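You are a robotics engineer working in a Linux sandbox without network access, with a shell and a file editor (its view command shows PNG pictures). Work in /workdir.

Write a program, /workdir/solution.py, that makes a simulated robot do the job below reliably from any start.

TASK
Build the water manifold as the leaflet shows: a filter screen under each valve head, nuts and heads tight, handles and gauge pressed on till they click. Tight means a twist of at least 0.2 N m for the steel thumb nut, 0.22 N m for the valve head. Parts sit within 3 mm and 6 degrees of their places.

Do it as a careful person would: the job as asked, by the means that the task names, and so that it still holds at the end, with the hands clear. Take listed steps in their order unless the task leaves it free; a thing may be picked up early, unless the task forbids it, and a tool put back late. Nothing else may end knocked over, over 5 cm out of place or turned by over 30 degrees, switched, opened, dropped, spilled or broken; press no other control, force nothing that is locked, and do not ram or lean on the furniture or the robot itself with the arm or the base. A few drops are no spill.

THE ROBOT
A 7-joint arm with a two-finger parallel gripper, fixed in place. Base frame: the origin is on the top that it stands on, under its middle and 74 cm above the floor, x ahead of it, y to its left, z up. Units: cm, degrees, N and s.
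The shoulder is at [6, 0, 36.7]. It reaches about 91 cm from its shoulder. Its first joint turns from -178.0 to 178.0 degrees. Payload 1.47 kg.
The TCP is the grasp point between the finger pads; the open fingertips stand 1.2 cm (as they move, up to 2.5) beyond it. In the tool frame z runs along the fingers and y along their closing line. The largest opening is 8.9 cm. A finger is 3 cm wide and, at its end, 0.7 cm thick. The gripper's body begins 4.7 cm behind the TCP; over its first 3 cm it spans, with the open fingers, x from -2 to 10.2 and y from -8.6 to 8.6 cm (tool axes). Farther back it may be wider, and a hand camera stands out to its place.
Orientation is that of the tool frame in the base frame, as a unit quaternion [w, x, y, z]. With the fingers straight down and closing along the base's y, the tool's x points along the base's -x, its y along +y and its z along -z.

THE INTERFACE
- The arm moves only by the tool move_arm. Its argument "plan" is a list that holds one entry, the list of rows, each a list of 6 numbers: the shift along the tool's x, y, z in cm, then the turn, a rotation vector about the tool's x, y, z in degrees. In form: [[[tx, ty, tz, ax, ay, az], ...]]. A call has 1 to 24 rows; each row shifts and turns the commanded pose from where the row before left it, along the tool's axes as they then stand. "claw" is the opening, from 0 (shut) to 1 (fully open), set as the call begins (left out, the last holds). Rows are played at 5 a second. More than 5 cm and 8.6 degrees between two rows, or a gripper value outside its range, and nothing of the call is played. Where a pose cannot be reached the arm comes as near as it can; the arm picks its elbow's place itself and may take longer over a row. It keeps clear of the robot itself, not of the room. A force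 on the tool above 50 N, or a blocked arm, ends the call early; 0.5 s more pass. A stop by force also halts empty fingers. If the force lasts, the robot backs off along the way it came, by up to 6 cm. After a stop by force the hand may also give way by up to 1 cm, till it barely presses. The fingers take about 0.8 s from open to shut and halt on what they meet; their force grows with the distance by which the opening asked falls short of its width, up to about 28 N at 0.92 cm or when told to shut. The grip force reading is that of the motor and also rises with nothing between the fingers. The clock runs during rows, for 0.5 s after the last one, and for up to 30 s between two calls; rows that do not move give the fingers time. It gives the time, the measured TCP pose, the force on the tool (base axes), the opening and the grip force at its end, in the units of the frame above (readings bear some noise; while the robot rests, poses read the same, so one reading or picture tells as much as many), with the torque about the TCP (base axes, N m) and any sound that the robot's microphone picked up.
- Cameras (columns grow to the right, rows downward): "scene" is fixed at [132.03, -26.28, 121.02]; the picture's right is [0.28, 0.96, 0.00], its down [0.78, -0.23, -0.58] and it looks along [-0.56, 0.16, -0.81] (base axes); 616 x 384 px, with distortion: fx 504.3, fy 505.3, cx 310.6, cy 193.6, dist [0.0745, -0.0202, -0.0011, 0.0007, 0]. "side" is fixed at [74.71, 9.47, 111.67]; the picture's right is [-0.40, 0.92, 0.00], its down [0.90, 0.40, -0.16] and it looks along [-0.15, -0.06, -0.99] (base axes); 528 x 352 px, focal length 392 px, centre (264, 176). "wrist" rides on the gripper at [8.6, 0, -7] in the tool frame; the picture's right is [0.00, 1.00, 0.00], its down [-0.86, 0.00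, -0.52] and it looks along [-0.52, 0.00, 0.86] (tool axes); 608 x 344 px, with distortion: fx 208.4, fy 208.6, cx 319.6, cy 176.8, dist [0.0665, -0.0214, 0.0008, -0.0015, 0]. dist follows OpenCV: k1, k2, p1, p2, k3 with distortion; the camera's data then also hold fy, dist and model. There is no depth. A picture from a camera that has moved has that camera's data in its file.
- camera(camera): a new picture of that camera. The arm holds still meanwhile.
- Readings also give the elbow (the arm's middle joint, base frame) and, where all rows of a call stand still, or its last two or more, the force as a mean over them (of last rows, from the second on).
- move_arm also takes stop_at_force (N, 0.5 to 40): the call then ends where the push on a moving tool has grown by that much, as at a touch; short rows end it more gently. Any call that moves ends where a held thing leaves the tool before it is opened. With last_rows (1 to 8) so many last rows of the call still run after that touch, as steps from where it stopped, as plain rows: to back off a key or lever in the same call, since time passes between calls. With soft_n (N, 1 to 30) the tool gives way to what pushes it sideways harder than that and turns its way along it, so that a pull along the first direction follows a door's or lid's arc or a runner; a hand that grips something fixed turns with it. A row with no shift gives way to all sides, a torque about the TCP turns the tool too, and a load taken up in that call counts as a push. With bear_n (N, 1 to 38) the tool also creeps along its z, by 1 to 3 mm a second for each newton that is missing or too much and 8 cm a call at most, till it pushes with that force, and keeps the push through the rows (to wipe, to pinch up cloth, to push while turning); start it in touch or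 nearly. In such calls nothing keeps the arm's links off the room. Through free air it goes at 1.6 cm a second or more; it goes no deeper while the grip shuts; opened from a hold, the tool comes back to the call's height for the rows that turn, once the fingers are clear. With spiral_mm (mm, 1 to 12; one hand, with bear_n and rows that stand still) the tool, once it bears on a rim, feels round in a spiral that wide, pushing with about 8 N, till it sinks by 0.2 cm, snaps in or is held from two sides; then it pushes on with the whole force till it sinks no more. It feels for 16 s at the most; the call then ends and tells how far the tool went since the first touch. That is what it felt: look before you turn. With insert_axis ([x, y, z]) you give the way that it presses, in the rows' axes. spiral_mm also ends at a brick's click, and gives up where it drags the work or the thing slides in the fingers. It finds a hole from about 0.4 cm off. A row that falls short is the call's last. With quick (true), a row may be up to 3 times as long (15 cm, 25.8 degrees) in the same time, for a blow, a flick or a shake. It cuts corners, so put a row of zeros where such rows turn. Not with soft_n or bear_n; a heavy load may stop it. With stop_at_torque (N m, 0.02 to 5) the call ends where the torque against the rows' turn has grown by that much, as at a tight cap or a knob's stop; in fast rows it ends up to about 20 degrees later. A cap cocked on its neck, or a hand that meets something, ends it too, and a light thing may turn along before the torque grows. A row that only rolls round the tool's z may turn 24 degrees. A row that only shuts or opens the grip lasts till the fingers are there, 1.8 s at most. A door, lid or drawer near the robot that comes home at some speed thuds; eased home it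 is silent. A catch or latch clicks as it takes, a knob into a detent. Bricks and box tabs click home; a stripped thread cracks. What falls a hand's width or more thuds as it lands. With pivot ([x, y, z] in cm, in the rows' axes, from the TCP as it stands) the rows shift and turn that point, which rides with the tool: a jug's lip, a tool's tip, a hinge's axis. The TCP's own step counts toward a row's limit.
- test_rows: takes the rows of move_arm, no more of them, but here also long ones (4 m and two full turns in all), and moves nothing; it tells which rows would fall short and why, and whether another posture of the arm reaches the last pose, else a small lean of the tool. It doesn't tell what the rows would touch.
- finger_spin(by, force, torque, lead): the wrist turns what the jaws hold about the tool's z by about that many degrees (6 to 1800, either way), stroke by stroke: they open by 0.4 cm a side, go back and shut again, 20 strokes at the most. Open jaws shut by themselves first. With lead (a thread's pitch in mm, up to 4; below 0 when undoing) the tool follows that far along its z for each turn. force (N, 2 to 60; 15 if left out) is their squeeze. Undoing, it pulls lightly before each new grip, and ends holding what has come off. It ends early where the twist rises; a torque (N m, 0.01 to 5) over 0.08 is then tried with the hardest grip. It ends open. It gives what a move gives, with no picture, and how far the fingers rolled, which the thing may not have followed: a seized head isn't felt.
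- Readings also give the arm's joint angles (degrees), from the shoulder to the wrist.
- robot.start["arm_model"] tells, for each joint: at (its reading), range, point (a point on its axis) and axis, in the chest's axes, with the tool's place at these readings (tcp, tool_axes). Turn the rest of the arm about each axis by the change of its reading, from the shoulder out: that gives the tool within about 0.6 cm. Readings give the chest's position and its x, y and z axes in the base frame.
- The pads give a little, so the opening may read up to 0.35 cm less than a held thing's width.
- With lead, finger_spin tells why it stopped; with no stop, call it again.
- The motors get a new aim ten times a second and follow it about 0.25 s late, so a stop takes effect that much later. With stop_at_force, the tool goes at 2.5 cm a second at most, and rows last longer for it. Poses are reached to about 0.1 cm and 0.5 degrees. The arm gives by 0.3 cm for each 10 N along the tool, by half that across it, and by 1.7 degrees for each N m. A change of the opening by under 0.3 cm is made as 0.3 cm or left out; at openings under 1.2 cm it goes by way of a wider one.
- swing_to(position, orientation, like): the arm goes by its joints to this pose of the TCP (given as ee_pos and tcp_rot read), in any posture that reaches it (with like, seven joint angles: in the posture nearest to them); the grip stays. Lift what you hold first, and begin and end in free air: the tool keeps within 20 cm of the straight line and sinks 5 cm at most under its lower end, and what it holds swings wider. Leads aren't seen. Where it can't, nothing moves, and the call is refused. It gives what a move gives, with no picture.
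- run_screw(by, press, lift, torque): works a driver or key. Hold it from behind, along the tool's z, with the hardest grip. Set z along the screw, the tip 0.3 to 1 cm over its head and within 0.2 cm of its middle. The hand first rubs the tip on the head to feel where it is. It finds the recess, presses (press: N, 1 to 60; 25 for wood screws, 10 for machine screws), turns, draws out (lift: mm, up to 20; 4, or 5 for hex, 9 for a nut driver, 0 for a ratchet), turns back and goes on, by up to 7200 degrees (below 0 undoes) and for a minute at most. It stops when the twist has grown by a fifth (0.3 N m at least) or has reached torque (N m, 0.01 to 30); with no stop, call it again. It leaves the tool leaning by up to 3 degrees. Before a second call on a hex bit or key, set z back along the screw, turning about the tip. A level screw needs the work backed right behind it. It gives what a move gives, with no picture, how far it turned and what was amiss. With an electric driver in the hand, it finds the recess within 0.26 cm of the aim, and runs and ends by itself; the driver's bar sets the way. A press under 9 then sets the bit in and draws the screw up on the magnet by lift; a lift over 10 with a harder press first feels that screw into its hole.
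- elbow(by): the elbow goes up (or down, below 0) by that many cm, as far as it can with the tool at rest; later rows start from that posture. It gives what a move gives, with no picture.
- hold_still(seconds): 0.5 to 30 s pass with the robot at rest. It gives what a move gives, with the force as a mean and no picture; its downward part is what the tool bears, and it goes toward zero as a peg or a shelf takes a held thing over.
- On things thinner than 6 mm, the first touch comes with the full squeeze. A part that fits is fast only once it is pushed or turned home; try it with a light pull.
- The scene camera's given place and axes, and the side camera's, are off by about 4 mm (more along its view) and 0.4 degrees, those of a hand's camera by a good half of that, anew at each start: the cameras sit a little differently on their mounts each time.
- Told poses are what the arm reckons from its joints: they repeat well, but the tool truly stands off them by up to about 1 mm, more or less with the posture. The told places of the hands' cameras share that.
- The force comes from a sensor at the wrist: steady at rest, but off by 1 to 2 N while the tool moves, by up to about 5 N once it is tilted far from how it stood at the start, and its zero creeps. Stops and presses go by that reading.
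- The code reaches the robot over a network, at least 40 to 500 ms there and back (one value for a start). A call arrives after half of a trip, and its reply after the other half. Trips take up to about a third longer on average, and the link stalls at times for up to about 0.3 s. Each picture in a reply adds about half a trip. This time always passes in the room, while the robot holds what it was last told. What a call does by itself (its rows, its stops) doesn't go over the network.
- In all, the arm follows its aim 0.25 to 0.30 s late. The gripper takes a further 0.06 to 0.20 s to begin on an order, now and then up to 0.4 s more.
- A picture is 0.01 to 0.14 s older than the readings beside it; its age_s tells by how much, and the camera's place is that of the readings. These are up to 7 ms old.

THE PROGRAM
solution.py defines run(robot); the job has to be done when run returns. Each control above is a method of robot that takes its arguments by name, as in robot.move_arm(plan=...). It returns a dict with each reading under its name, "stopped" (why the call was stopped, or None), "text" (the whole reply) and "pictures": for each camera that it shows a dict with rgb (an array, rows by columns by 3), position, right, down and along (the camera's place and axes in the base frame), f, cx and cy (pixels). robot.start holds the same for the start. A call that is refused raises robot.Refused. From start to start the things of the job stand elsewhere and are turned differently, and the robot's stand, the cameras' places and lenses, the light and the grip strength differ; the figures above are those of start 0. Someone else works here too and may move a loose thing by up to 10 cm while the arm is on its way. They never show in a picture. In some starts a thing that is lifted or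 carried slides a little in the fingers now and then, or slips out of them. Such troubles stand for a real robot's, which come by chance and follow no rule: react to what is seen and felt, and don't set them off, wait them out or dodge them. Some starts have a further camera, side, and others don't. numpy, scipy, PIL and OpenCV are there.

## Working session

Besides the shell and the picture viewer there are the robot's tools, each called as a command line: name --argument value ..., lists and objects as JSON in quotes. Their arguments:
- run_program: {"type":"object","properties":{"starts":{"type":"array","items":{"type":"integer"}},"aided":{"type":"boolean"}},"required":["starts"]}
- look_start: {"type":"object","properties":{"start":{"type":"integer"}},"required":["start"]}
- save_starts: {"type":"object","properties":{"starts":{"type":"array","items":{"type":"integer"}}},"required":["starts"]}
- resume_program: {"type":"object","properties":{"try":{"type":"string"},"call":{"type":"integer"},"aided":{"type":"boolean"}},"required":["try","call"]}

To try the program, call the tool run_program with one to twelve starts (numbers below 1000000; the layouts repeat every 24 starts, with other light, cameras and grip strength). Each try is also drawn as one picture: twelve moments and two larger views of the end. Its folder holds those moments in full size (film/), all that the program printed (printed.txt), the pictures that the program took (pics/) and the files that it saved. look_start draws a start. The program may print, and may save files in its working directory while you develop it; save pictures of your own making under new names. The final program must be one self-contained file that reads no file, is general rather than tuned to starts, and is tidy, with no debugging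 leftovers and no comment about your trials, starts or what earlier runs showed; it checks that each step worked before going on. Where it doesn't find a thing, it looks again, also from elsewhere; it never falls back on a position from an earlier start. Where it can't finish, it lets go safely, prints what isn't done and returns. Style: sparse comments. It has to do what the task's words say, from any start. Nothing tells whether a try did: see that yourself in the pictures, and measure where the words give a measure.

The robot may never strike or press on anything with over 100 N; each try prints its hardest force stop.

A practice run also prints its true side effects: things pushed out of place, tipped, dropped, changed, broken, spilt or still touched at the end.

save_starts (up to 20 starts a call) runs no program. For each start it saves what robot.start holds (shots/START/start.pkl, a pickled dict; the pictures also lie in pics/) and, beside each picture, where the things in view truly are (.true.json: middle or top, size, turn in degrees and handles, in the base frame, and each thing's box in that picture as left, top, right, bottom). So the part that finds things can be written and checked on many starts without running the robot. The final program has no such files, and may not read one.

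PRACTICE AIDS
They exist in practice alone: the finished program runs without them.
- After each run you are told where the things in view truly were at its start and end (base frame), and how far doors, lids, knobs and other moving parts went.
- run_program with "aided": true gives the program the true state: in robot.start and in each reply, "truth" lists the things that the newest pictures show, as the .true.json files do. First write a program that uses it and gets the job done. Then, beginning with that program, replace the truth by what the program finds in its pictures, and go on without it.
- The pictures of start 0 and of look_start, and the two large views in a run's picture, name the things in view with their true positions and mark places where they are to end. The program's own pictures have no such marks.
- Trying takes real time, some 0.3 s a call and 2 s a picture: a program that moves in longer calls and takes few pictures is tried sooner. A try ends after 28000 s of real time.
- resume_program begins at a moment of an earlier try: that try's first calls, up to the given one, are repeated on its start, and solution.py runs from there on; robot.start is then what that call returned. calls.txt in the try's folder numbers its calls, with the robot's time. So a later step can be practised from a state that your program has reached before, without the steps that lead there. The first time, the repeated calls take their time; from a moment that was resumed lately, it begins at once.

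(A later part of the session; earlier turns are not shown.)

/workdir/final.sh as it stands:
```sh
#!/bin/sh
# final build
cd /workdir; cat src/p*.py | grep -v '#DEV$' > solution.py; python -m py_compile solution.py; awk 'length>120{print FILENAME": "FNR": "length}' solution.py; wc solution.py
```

```bash
cd /workdir && cat src/p4_arm.py
```

```text
# ---------------------------------------------------------------- the arm

class Kinematics:
    """Forward and inverse kinematics, for many postures at once."""

    def __init__(self, start):
        model = start["arm_model"]
        chest = pose(start["chest position"], np.array(start["chest axes"]).T)
        self.at = np.array(model["at"])
        self.points = apply(chest, model["point"])
        self.axes = unit(np.array(model["axis"]) @ chest[:3, :3].T)
        axes = np.array(model["tool_axes"])
        self.tool = chest @ pose(model["tcp"], frame(axes[2], axes[0]))
        self.low, self.high = (np.array(model["range"]) + (7, -7)).T
        self.low[3] = 33  # short of a straight elbow

    def forward(self, joints):
        """Tool poses, and a point on each joint's axis with that axis."""
        change = np.radians(np.atleast_2d(joints) - self.at)
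        n = len(change)
        turns = Rotation.from_rotvec((change[..., None] * self.axes).reshape(-1, 3)).as_matrix()
        turns = turns.reshape(n, 7, 3, 3)
        R, t = np.broadcast_to(np.eye(3), (n, 3, 3)), np.zeros((n, 3))
        points, axes = [], []
        for i in range(7):
            points.append(R @ self.points[i] + t)
            axes.append(R @ self.axes[i])
            R = R @ turns[:, i]
            t = points[-1] - R @ self.points[i]
        T = np.tile(np.eye(4), (n, 1, 1))
        T[:, :3, :3], T[:, :3, 3] = R, t
        return T @ self.tool, np.stack(points, 1), np.stack(axes, 1)

    def solve(self, targets, seeds, swivel=0.05, rounds=25, leeway=0):
        """Postures near the seeds that reach the targets, and which of them are usable."""
        targets = np.asarray(targets).reshape(-1, 4, 4)
        q = np.array(np.broadcast_to(seeds, (len(targets), 7)), float)
        freedom = np.array([1, 1, swivel, 1, 1, 1, 1])
        miss = np.ones(len(q))
        for _ in range(rounds):
            busy = np.flatnonzero(miss > 0.02)
            if not len(busy):
                break
            T, points, axes = self.forward(q[busy])
            error = np.c_[targets[busy, :3, 3] - T[:, :3, 3],
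                          20 * rotvec(targets[busy, :3, :3] @ T[:, :3, :3].transpose(0, 2, 1))]
            miss[busy] = np.linalg.norm(error, axis=1)
            Jt = np.concatenate([np.cross(axes, T[:, None, :3, 3] - points), 20 * axes], 2) * freedom[:, None]
            damping = (0.05 + 0.3 * miss[busy])[:, None, None] * np.eye(6)
            step = Jt @ np.linalg.solve(Jt.transpose(0, 2, 1) @ Jt + damping, error[..., None])
            step = np.degrees(step[..., 0]) * freedom
            q[busy] += step / np.maximum(1, np.abs(step).max(1, keepdims=True) / 30)
            q[:, 3] = np.maximum(q[:, 3], self.low[3] - 4)
        return q, (miss < 0.1) & ((q >= self.low - leeway) & (q <= self.high + leeway)).all(1)

    def postures(self, targets, swivel=0):
        """Elbow-up postures for these tool poses, and which of them are usable."""
        targets = np.asarray(targets).reshape(-1, 4, 4)
        wrist = targets[:, :3, 3] - 24 * targets[:, :3, 2] - SHOULDER
        bearing = np.degrees(np.arctan2(wrist[:, 1], wrist[:, 0]))
        R = targets[:, :3, :3]
        yaw = np.degrees(np.arctan2(R[:, 1, 0] + R[:, 0, 1], R[:, 0, 0] - R[:, 1, 1]))
        seeds = np.tile([0.0, 30, swivel, 105, 0, 45, 0], (len(targets), 1))
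        seeds[:, 0], seeds[:, 6] = bearing - 0.7 * swivel, wrap(bearing - yaw)
        q = self.solve(targets, seeds)[0]
        q[:, [4, 6]] = wrap(q[:, [4, 6]])
        return self.solve(targets, q, rounds=5)

    def links(self, joints):
        """Centres and radii of balls that cover the arm from the shoulder to the wrist."""
        _, points, axes = self.forward(joints)
        shoulder, elbow, wrist = points[:, 1], points[:, 3], points[:, 5]
        upper, hinge, fore, across = axes[:, 2], axes[:, 3], axes[:, 4], axes[:, 5]
        balls = [(shoulder, 6.5), (shoulder + 8 * axes[:, 1], 6), (shoulder + 10 * upper + 5 * axes[:, 1], 6),
                 (shoulder + 18 * upper, 6), (elbow + 4 * hinge - 4 * upper, 6), (elbow, 6), (elbow - 8 * hinge, 6),
                 (wrist - 26 * fore - 6 * hinge, 6.5), (wrist - 26 * fore, 5.5), (wrist - 19 * fore, 5.5),
                 (wrist - 12 * fore - 4 * across, 5.5), (wrist - 6 * fore - 8 * across, 4.5),
                 (wrist - 8 * across, 5), (wrist - 3 * across, 5), (wrist + 2 * across, 5.5)]
        return np.stack([b[0] for b in balls], 1), np.array([b[1] for b in balls])


class Thing:
    """A part, and where it is taken to be."""

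    def __init__(self, kind, T):
        self.kind, self.pose, self.fitted = kind, T, False
        self.support, self.failures = 0, 0
        self.missed = []  # tool poses of grips that failed


class Scene:
    """What stands in the room, and how far the robot keeps from it."""

    def __init__(self):
        self.bench = self.bracket = self.leaflet = None
        self.things, self.last_seen = [], {}
        self.bumps = []  # places where something unseen was felt

    def of(self, kind):
        return [t for t in self.things if t.kind is kind]

    def loose(self, kind):
        return [t for t in self.of(kind) if not t.fitted]

    def lacks(self, kind):
        return len(self.of(kind)) < kind.count

    def forget(self, thing):
        self.things.remove(thing)
        self.last_seen[thing.kind] = thing.pose[:3, 3]

    def furniture(self):
        return [(STAND, np.eye(4)), (LEAFLET_STAND, self.leaflet)]

    def settled(self, kind, T):
        """The pose made exact where the part stands upright, or a bar lies on a face, on level ground."""
        if kind is SCREENS and T[2, 2] < 0 or kind is CLAMPS and T[2, 2] < T[2, 1]:
            T = T @ rolled(180)
        face = rolled(kind.face(T))
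        level = self.ground(T[None, :3, 3])[0] - apply(face, kind.shape.corners)[:, 2].min()
        if (abs(T[2, 3] - level) > 0.35 or abs(T[2, 0]) * kind.shape.radius > 0.4
                or angle(T[2, :3], face[2, :3]) > (18 if kind is CLAMPS else 10)):
            return T
        return flat_pose(*T[:2, 3], level, heading(T[:3, 0])) @ face

    def bodies(self, skip=()):
        things = [(t.kind.shape, t.pose) for t in self.things if t not in skip]
        return things + ([(BRACKET, self.bracket)] if self.bracket is not None else [])

    def near(self, point, reach, skip=()):
        return [(shape, T) for shape, T in self.bodies(skip) if length(T[:3, 3] - point) < shape.radius + reach]

    def assembly(self, point):
        """The bracket and what is fitted to it, as far as they lie near a point, in the bracket's frame."""
        bodies = [(BRACKET, self.bracket)] + [(t.kind.shape, t.pose) for t in self.things if t.fitted]
        return Shape(*(s.at(inverse(self.bracket) @ T) for shape, T in bodies for s in shape.solids
                       if not s.smooth or length(apply(T, s.corners) - point).min() < 9))

    def move_bracket(self, T):
        for thing in self.things:
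            if thing.fitted:
                thing.pose = T @ inverse(self.bracket) @ thing.pose
        self.bracket = T

    def ground(self, points):
        """The height of the table, the mat or the bracket's plate under these points."""
        height = np.zeros(points.shape[:-1])
        for solid, T in ((BENCH.solids[1], self.bench), (BRACKET.solids[0], self.bracket)):
            local, low, high = apply(inverse(T), points), solid.corners.min(0), solid.corners.max(0)
            height[((local > low) & (local < high))[..., :2].all(-1)] = high[2]
        return height

    def furniture_gaps(self, points):
        gaps = [STAND.gap(points) - 0.8]
        gaps.append(points[..., 2] - 12 if self.bench is None else BENCH.gap(apply(inverse(self.bench), points)))
        if self.leaflet is not None:
            gaps.append(LEAFLET_STAND.gap(apply(inverse(self.leaflet), points)) - 0.8)
        return np.min(gaps, 0)

    def gap(self, points, skip=()):
        """The least distance of these points from anything."""
        points = points.reshape(-1, 3)
        least = self.furniture_gaps(points).min()
        points = points[points[:, 2] < 16]
        for shape, T in self.bodies(skip):
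            near = points[np.linalg.norm(points - T[:3, 3], axis=1) < shape.radius + 3]
            if len(near):
                least = min(least, shape.gap(apply(inverse(T), near)).min())
        return least

    def cloud(self, centre, skip=()):
        """Points on the things round a place."""
        points = np.vstack([apply(T, shape.cloud) for shape, T in self.bodies(skip)])
        return points[np.linalg.norm(points - centre, axis=1) < 16]

    def hand_gap(self, tool, opening, cloud):
        """The hand's least distance from a cloud of points and, but for its fingertips, from the furniture."""
        shape, points = hand_model(round(opening, 1))
        local = apply(inverse(tool), cloud)
        local = local[(local[:, 2] < 4) & ((np.abs(local[:, 0]) < 3) | (local[:, 2] < -3))]
        least = self.furniture_gaps(apply(tool, points[points[:, 2] < 0])).min() - 0.3
        return min(least, shape.gap(local).min()) if len(local) else least

    def arm_gaps(self, centres, radii):
        """For each posture's balls, their least distance from the parts' height, the robot's stand and the leaflet."""
        gaps = centres[..., 2] - 9
        gaps[:, 4:] = np.minimum(gaps[:, 4:], STAND.gap(centres[:, 4:]))
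        if self.leaflet is not None:
            gaps = np.minimum(gaps, leaflet_distance(apply(inverse(self.leaflet), centres)))
        return (gaps - radii).min(-1)


def leaflet_distance(points):
    slope = unit([0, 15.1, 26.5])
    nearest = np.clip(points[..., :1], -21.1, 21.1) * X + np.clip(points @ slope, 0, 30.5)[..., None] * slope
    return np.linalg.norm(points - nearest, axis=-1)


def row_between(A, B):
    step = inverse(A) @ B
    return [float(v) for v in np.r_[step[:3, 3], np.degrees(rotvec(step[:3, :3]))]]


def straight(A, B, step=4.5, degrees=8.0):
    """Evenly spaced poses after A, up to B."""
    twist = twist_between(A, B)
    n = int(np.ceil(max(distance(A, B) / step, np.degrees(np.linalg.norm(twist[3:])) / degrees, 1)))
    return [nudged(A, twist * (i + 1) / n) for i in range(n)]


def a_row_apart(poses):
    """The numbers of as few of these close-set poses as rows can join."""
    picks = [0]
    for i in range(1, len(poses) - 1):
        row = np.array(row_between(poses[picks[-1]], poses[i + 1]))
        if length(row[:3]) > 4.9 or length(row[3:]) > 8.5:
            picks.append(i)
    return picks + [len(poses) - 1]


def leading(flags):
    return int(np.cumprod(flags).sum())


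def foreseeable(postures):
    """For each step between postures: false where a folded elbow or a straight wrist lets the robot pick another."""
    elbow, twist, bend = postures[:, 3:6].T
    straight_wrist = np.minimum(np.abs(bend[1:]), np.abs(bend[:-1])) < 12
    return (np.maximum(elbow[1:], elbow[:-1]) < 163) & ~(straight_wrist & (np.abs(np.diff(twist)) > 4))


STILL = [0.0] * 6
WIDEST = 8.87


class Arm:
    """Moves the arm and keeps its latest readings."""

    def __init__(self, robot, scene):
        self.robot, self.scene = robot, scene
        self.kin = Kinematics(robot.start)
        self.load, self.clicks = None, 0
        self.read(robot.start)

    def read(self, reply):
        w, x, y, z = reply["tcp_rot"]
        self.tool = pose(reply["ee_pos"], Rotation.from_quat([x, y, z, w]).as_matrix())
        self.joints = np.array(reply["joint angles"])
        self.opening = reply["finger_gap"]
        self.force = np.array(reply["force"])
        self.clicks += any(word in reply["text"].partition("heard")[2] for word in ("snap", "click"))
        self.stopped = reply["stopped"] or ""
        self.reply = reply  #DEV
        return reply

    def play(self, rows, opening=None, **options):
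        if opening is not None:
            options["claw"] = float(np.clip(opening / WIDEST, 0, 1))
        return self.read(self.robot.move_arm(plan=[rows], **options))

    def grip(self, opening):
        self.play([STILL] * 3, opening)

    def follow(self, poses, **options):
        """Goes through the poses; tells whether nothing stopped it."""
        poses = list(poses)
        while poses:
            poses = straight(self.tool, poses[0], 4.95, 8.5) + poses[1:]
            leg, poses = poses[:23], poses[23:]
            self.play([row_between(a, b) for a, b in zip([self.tool] + leg, leg)] + [STILL], **options)
            options.pop("opening", None)
            if self.stopped or not self.is_at(leg[-1], 1.2, 4):
                return False
        return True

    def is_at(self, T, cm, degrees):
        return distance(self.tool, T) < cm and np.linalg.norm(twist_between(self.tool, T)[3:]) < np.radians(degrees)

    def line(self, target, step=3.0, **options):
        return self.follow(straight(self.tool, target, step), **options)

    def swing(self, joints):
        """Tells whether the robot took the order."""
        T = self.kin.forward(joints)[0][0]
        x, y, z, w = Rotation.from_matrix(T[:3, :3]).as_quat()
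        try:
            self.read(self.robot.swing_to(position=T[:3, 3].tolist(), orientation=[w, x, y, z], like=joints.tolist()))
        except self.robot.Refused:
            note('     swing refused', self.joints, joints.round())  #DEV
            return False
        if not self.stopped:
            self.play([STILL])
        return True

    def hand_room(self, joints, openings):
        """The least distance of hand and load from the scene, over these postures and openings."""
        points, skip = [hand_model(gap)[1] for gap in {round(opening, 1) for opening in openings}], ()
        if self.load:
            thing, hold = self.load
            points, skip = points + [apply(hold, thing.kind.shape.wire(2.0))], (thing,)
        return self.scene.gap(apply_each(self.kin.forward(joints)[0], np.vstack(points)), skip)

    def room(self, joints, openings):
        return min(self.hand_room(joints, openings), self.scene.arm_gaps(*self.kin.links(joints)).min())

    def raised(self, joints, height):
        """A posture with the tool that much higher, drawn toward mid-reach."""
        T = self.kin.forward(joints)[0][0]
        out = (T[:3, 3] - SHOULDER) * (1, 1, 0)
        reach = np.linalg.norm(out)
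        pull = np.clip(np.clip(reach, 36, 62) - reach, -0.6 * height, 0.6 * height)
        swivel = 0.05 + ramp(abs(joints[2]), 20, 45)
        q, usable = self.kin.solve(shifted(T, height * Z + pull * unit(out)), joints, swivel, leeway=5)
        return q[0] if usable[0] else self.raised(joints, height - 4) if height > 4 else joints

    def route(self, start, goal, openings):
        """Postures along a free way from start to goal; a cramped place is left and entered from above."""
        ends = [[self.room(q, openings) for q in (end, self.raised(end, 6))] for end in (start, goal)]
        need, need_between = (min(2.0, min(rooms) - 0.2) for rooms in (np.array(ends)[:, 0], np.max(ends, 1)))
        middle = (start + goal) / 2
        lifts = ((0, 0), (0, 6), (6, 0), (6, 6), (12, 12), (20, 20), (30, 30))
        detours = [[]] + [[np.r_[middle[0], 10, 0, 105, q[4:6], middle[6]]] for q in (middle, np.r_[[0] * 5, 65])]
        best, most = None, 0
        for detour, (rise, fall) in itertools.product(detours, lifts):
            stops = [start, self.raised(start, rise), *detour, self.raised(goal, fall), goal]
            up, *across, down = [np.linspace(a, b, int(np.abs(b - a).max()) + 2) for a, b in zip(stops, stops[1:])]
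            between = self.room(np.vstack(across)[::2], openings)
            room = min(between, self.room(np.vstack([up[::2], down[::-2]]), openings))
            if room >= need and between >= need_between:
                return np.vstack([up, *across, down])
            if room > min(0.8, need, 0.7 * need) and (best is None or room + between > most):
                best, most = np.vstack([up, *across, down]), room + between
        return best

    def drift(self, postures):
        """How far the links would stray from these postures if led by rows, and the room they would have."""
        led = [self.joints]
        for T in self.kin.forward(postures)[0]:
            led.append(self.kin.solve(T, led[-1], swivel=1, rounds=5)[0][0])
        centres, radii = self.kin.links(np.array(led[1:]))
        return length(centres - self.kin.links(postures)[0]).max(1), self.scene.arm_gaps(centres, radii)

    def grip_clear(self, opening):
        """Sets the opening, having risen till the fingers have room to move; tells whether they had."""
        for _ in range(5):
            if self.hand_room(self.joints, np.linspace(self.opening, opening, 7)) > 1.2:
                self.grip(opening)
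                return True
            note('     rising to grip')  #DEV
            self.line(shifted(self.tool, 3 * Z), stop_at_force=12)
        return False

    def travel(self, goal, opening=None, retries=2):
        """Goes by a free way to a posture: by rows, gently near things, or by a swing where the elbow would stray."""
        openings = np.linspace(self.opening, self.opening if opening is None else opening, 3)
        if np.ptp(openings) > 0.3 and self.hand_room(np.array([self.joints, goal]), openings) < 1.8:
            return self.grip_clear(opening) and self.travel(goal, None, retries)
        path = self.route(self.joints, goal, openings)
        if path is None:
            return False
        path = path[a_row_apart(self.kin.forward(path)[0])]
        tools, (centres, radii) = self.kin.forward(path)[0], self.kin.links(path)
        gaps, done = self.scene.arm_gaps(centres, radii), 1
        close = np.array([self.hand_room(np.linspace(a, b, 5), openings) < 1.3 for a, b in zip(path, path[1:])])
        while done < len(path):
            stray, room = self.drift(path[done:])
            steady = leading((stray < 8) & (room > np.minimum(gaps[done:] - 0.7, 7)))
            alike = leading(close[done - 1:] == close[done - 1])
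            end = done + min(steady or 3, leading(foreseeable(path[done - 1:])) + 3, alike)
            if steady or not self.swing(path[end - 1]):
                if not steady and room[:3].min() < min(1, gaps[done - 1] - 0.2):
                    return False
                if close[done - 1]: note('     guarded', done, end, len(path))  #DEV
                self.follow(tools[done:end], opening=opening, **({"stop_at_force": 12} if close[done - 1] else {}))
                opening = None
            if self.stopped or not self.is_at(tools[end - 1], 1.2, 4):
                say('travel fails', self, done, end, len(path), self.reply['text'].split('\n')[9][:90], self.joints, path[end - 1].round())  #DEV
                if "blocked" in self.stopped:
                    here = np.argmin([distance(self.tool, T) for T in tools[:end]])
                    self.follow(tools[:max(here, 1)][:-3:-1])
                return False
            done, links = end, self.kin.links(self.joints)[0]
            cramped = self.scene.arm_gaps(links, radii)[0] < min(gaps[done - 1] - 1.5, 6)
            if cramped or done < len(path) and length(links - centres[done - 1]).max() > 11:
                say('rerouting', self, done, len(path), cramped, self.joints, path[done - 1].round())  #DEV
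                return retries > 0 and self.travel(goal, opening, retries - 1)
        if opening is not None and abs(opening - self.opening) > 0.3:
            self.grip(opening)
        return True
```

```bash
cd /workdir && ./final.sh && ./mk.sh && grep -c "f5\|deliberate" solution.py; cat src/devtools.py
```

```text
  2287  14049 113732 solution.py
0

import pickle, time, glob, resource
VIEWS=[]; TRUTH=[]; T0=time.time(); JOB=[None]
np.set_printoptions(suppress=True,linewidth=200)
class Counting:
    def __init__(s,robot):
        s.robot,s.n,s.Refused,s.start,s.ck=robot,0,robot.Refused,robot.start,None
        if robot.start['t']>0:
            r=robot.hold_still(seconds=.5)
            cks=[pickle.load(open(f,'rb')) for f in glob.glob('/workdir/runs/*/ck*.pkl')]
            s.ck=min(cks,key=lambda c:abs(c['t']-r['t'])/100+length(c['pos']-r['ee_pos']))
            s.start={**s.ck['start'],**r,'arm_model':s.ck['start']['arm_model']}; s.n=s.ck['call']+1
    def __getattr__(s,name):
        def call(**k):
            s.n+=1; r=getattr(s.robot,name)(**k)
            pickle.dump((s.n,name,k,{a:b for a,b in r.items() if a not in('pictures','truth')}),open('trace.pkl','ab'))
            return r
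        return call
def checkpoint(job,steps):
    sc,r=job.scene,job.arm.robot; i=len(STEPS)-len(steps)
    note('== step',i,steps[0][0].name,steps[0][1:],'call',r.n,'t',job.arm.reply['t'],'wall',round(time.time()-T0),'cpu',round(time.process_time()),'mem',resource.getrusage(0).ru_maxrss//1000,'things',len(sc.things))
    pickle.dump(dict(t=job.arm.reply['t'],pos=job.arm.tool[:3,3],call=r.n,step=i,start={k:v for k,v in r.start.items() if k!='pictures'},err=job.eyes.mount_error,clarity=job.eyes.clarity,bench=sc.bench,bracket=sc.bracket,leaflet=sc.leaflet,things=[(t.kind.name,t.pose,t.fitted) for t in sc.things]),open('ck%02d.pkl'%i,'wb'))
def resumed(job,steps):
    JOB[0]=job; c=job.arm.robot.ck
    if c is None: return
    K={k.name:k for f in FAMILIES for k in f}; sc=job.scene
    sc.bench,sc.bracket,sc.leaflet,job.eyes.mount_error=c['bench'],c['bracket'],c['leaflet'],c['err']
    for n,T,f in c['things']: sc.things.append(Thing(K[n],T)); sc.things[-1].fitted=f
    job.eyes.clarity=c.get('clarity',.62)
    del steps[:c['step']]; job.eyes.survey=lambda:None
def keep_view(eyes,view,reply):
    TRUTH[:]=reply.get('truth') or []; sc=eyes.scene; load=eyes.arm.load
    d=dict(truth=reply.get('truth'),png=cv2.imencode('.png',view.rgb)[1],told=view.told,pose=view.pose,tool=view.tool,gap=eyes.arm.opening,joints=eyes.arm.joints,t=eyes.arm.reply['t'],focal=view.focal,centre=view.centre,dist=view.dist,bench=sc.bench,bracket=sc.bracket,leaflet=sc.leaflet,
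      things=[(t.kind.name,t.pose,t.fitted) for t in sc.things],load=(sc.things.index(load[0]),load[1]) if load else None)
    pickle.dump(d,open('w%03d.pkl'%len(VIEWS),'wb')); VIEWS.append(0)
def versus(T,frame=None):
    if not TRUTH: return ''
    t=min(TRUTH,key=lambda t:length(t['centre']-T[:3,3])); d=t['centre']-T[:3,3]
    if length(d)>3: return '?'
    return '%s %s tilt %s/%.0f'%(t['name'][-6:],np.round(d if frame is None else d@frame[:3,:3],2),t['tilt'],angle(T[:3,2],Z))
def note(*a):
    print('%3d'%(len(VIEWS)-1),*[np.round(x,2) if isinstance(x,(np.ndarray,float)) else x for x in a],file=open('log.txt','a'))
def say(tag,arm,*more):
    r=arm.reply; B=arm.scene.bracket
    note('    '+tag,*more,'t',r['t'],'B',apply(inverse(B),r['ee_pos']) if B is not None else '','F',r['force'],'gap',r['finger_gap'],(r['stopped'] or '').split(';')[0].replace('the force on the tool changed by as much as was asked','touch'),*['%s: %s'%(k,r[k]) for k in r if k in('heard','fingers rolled') or 'first touch' in k])
def probe(job,kind,seat): pass
def fault(job,kind,seat): pass
```

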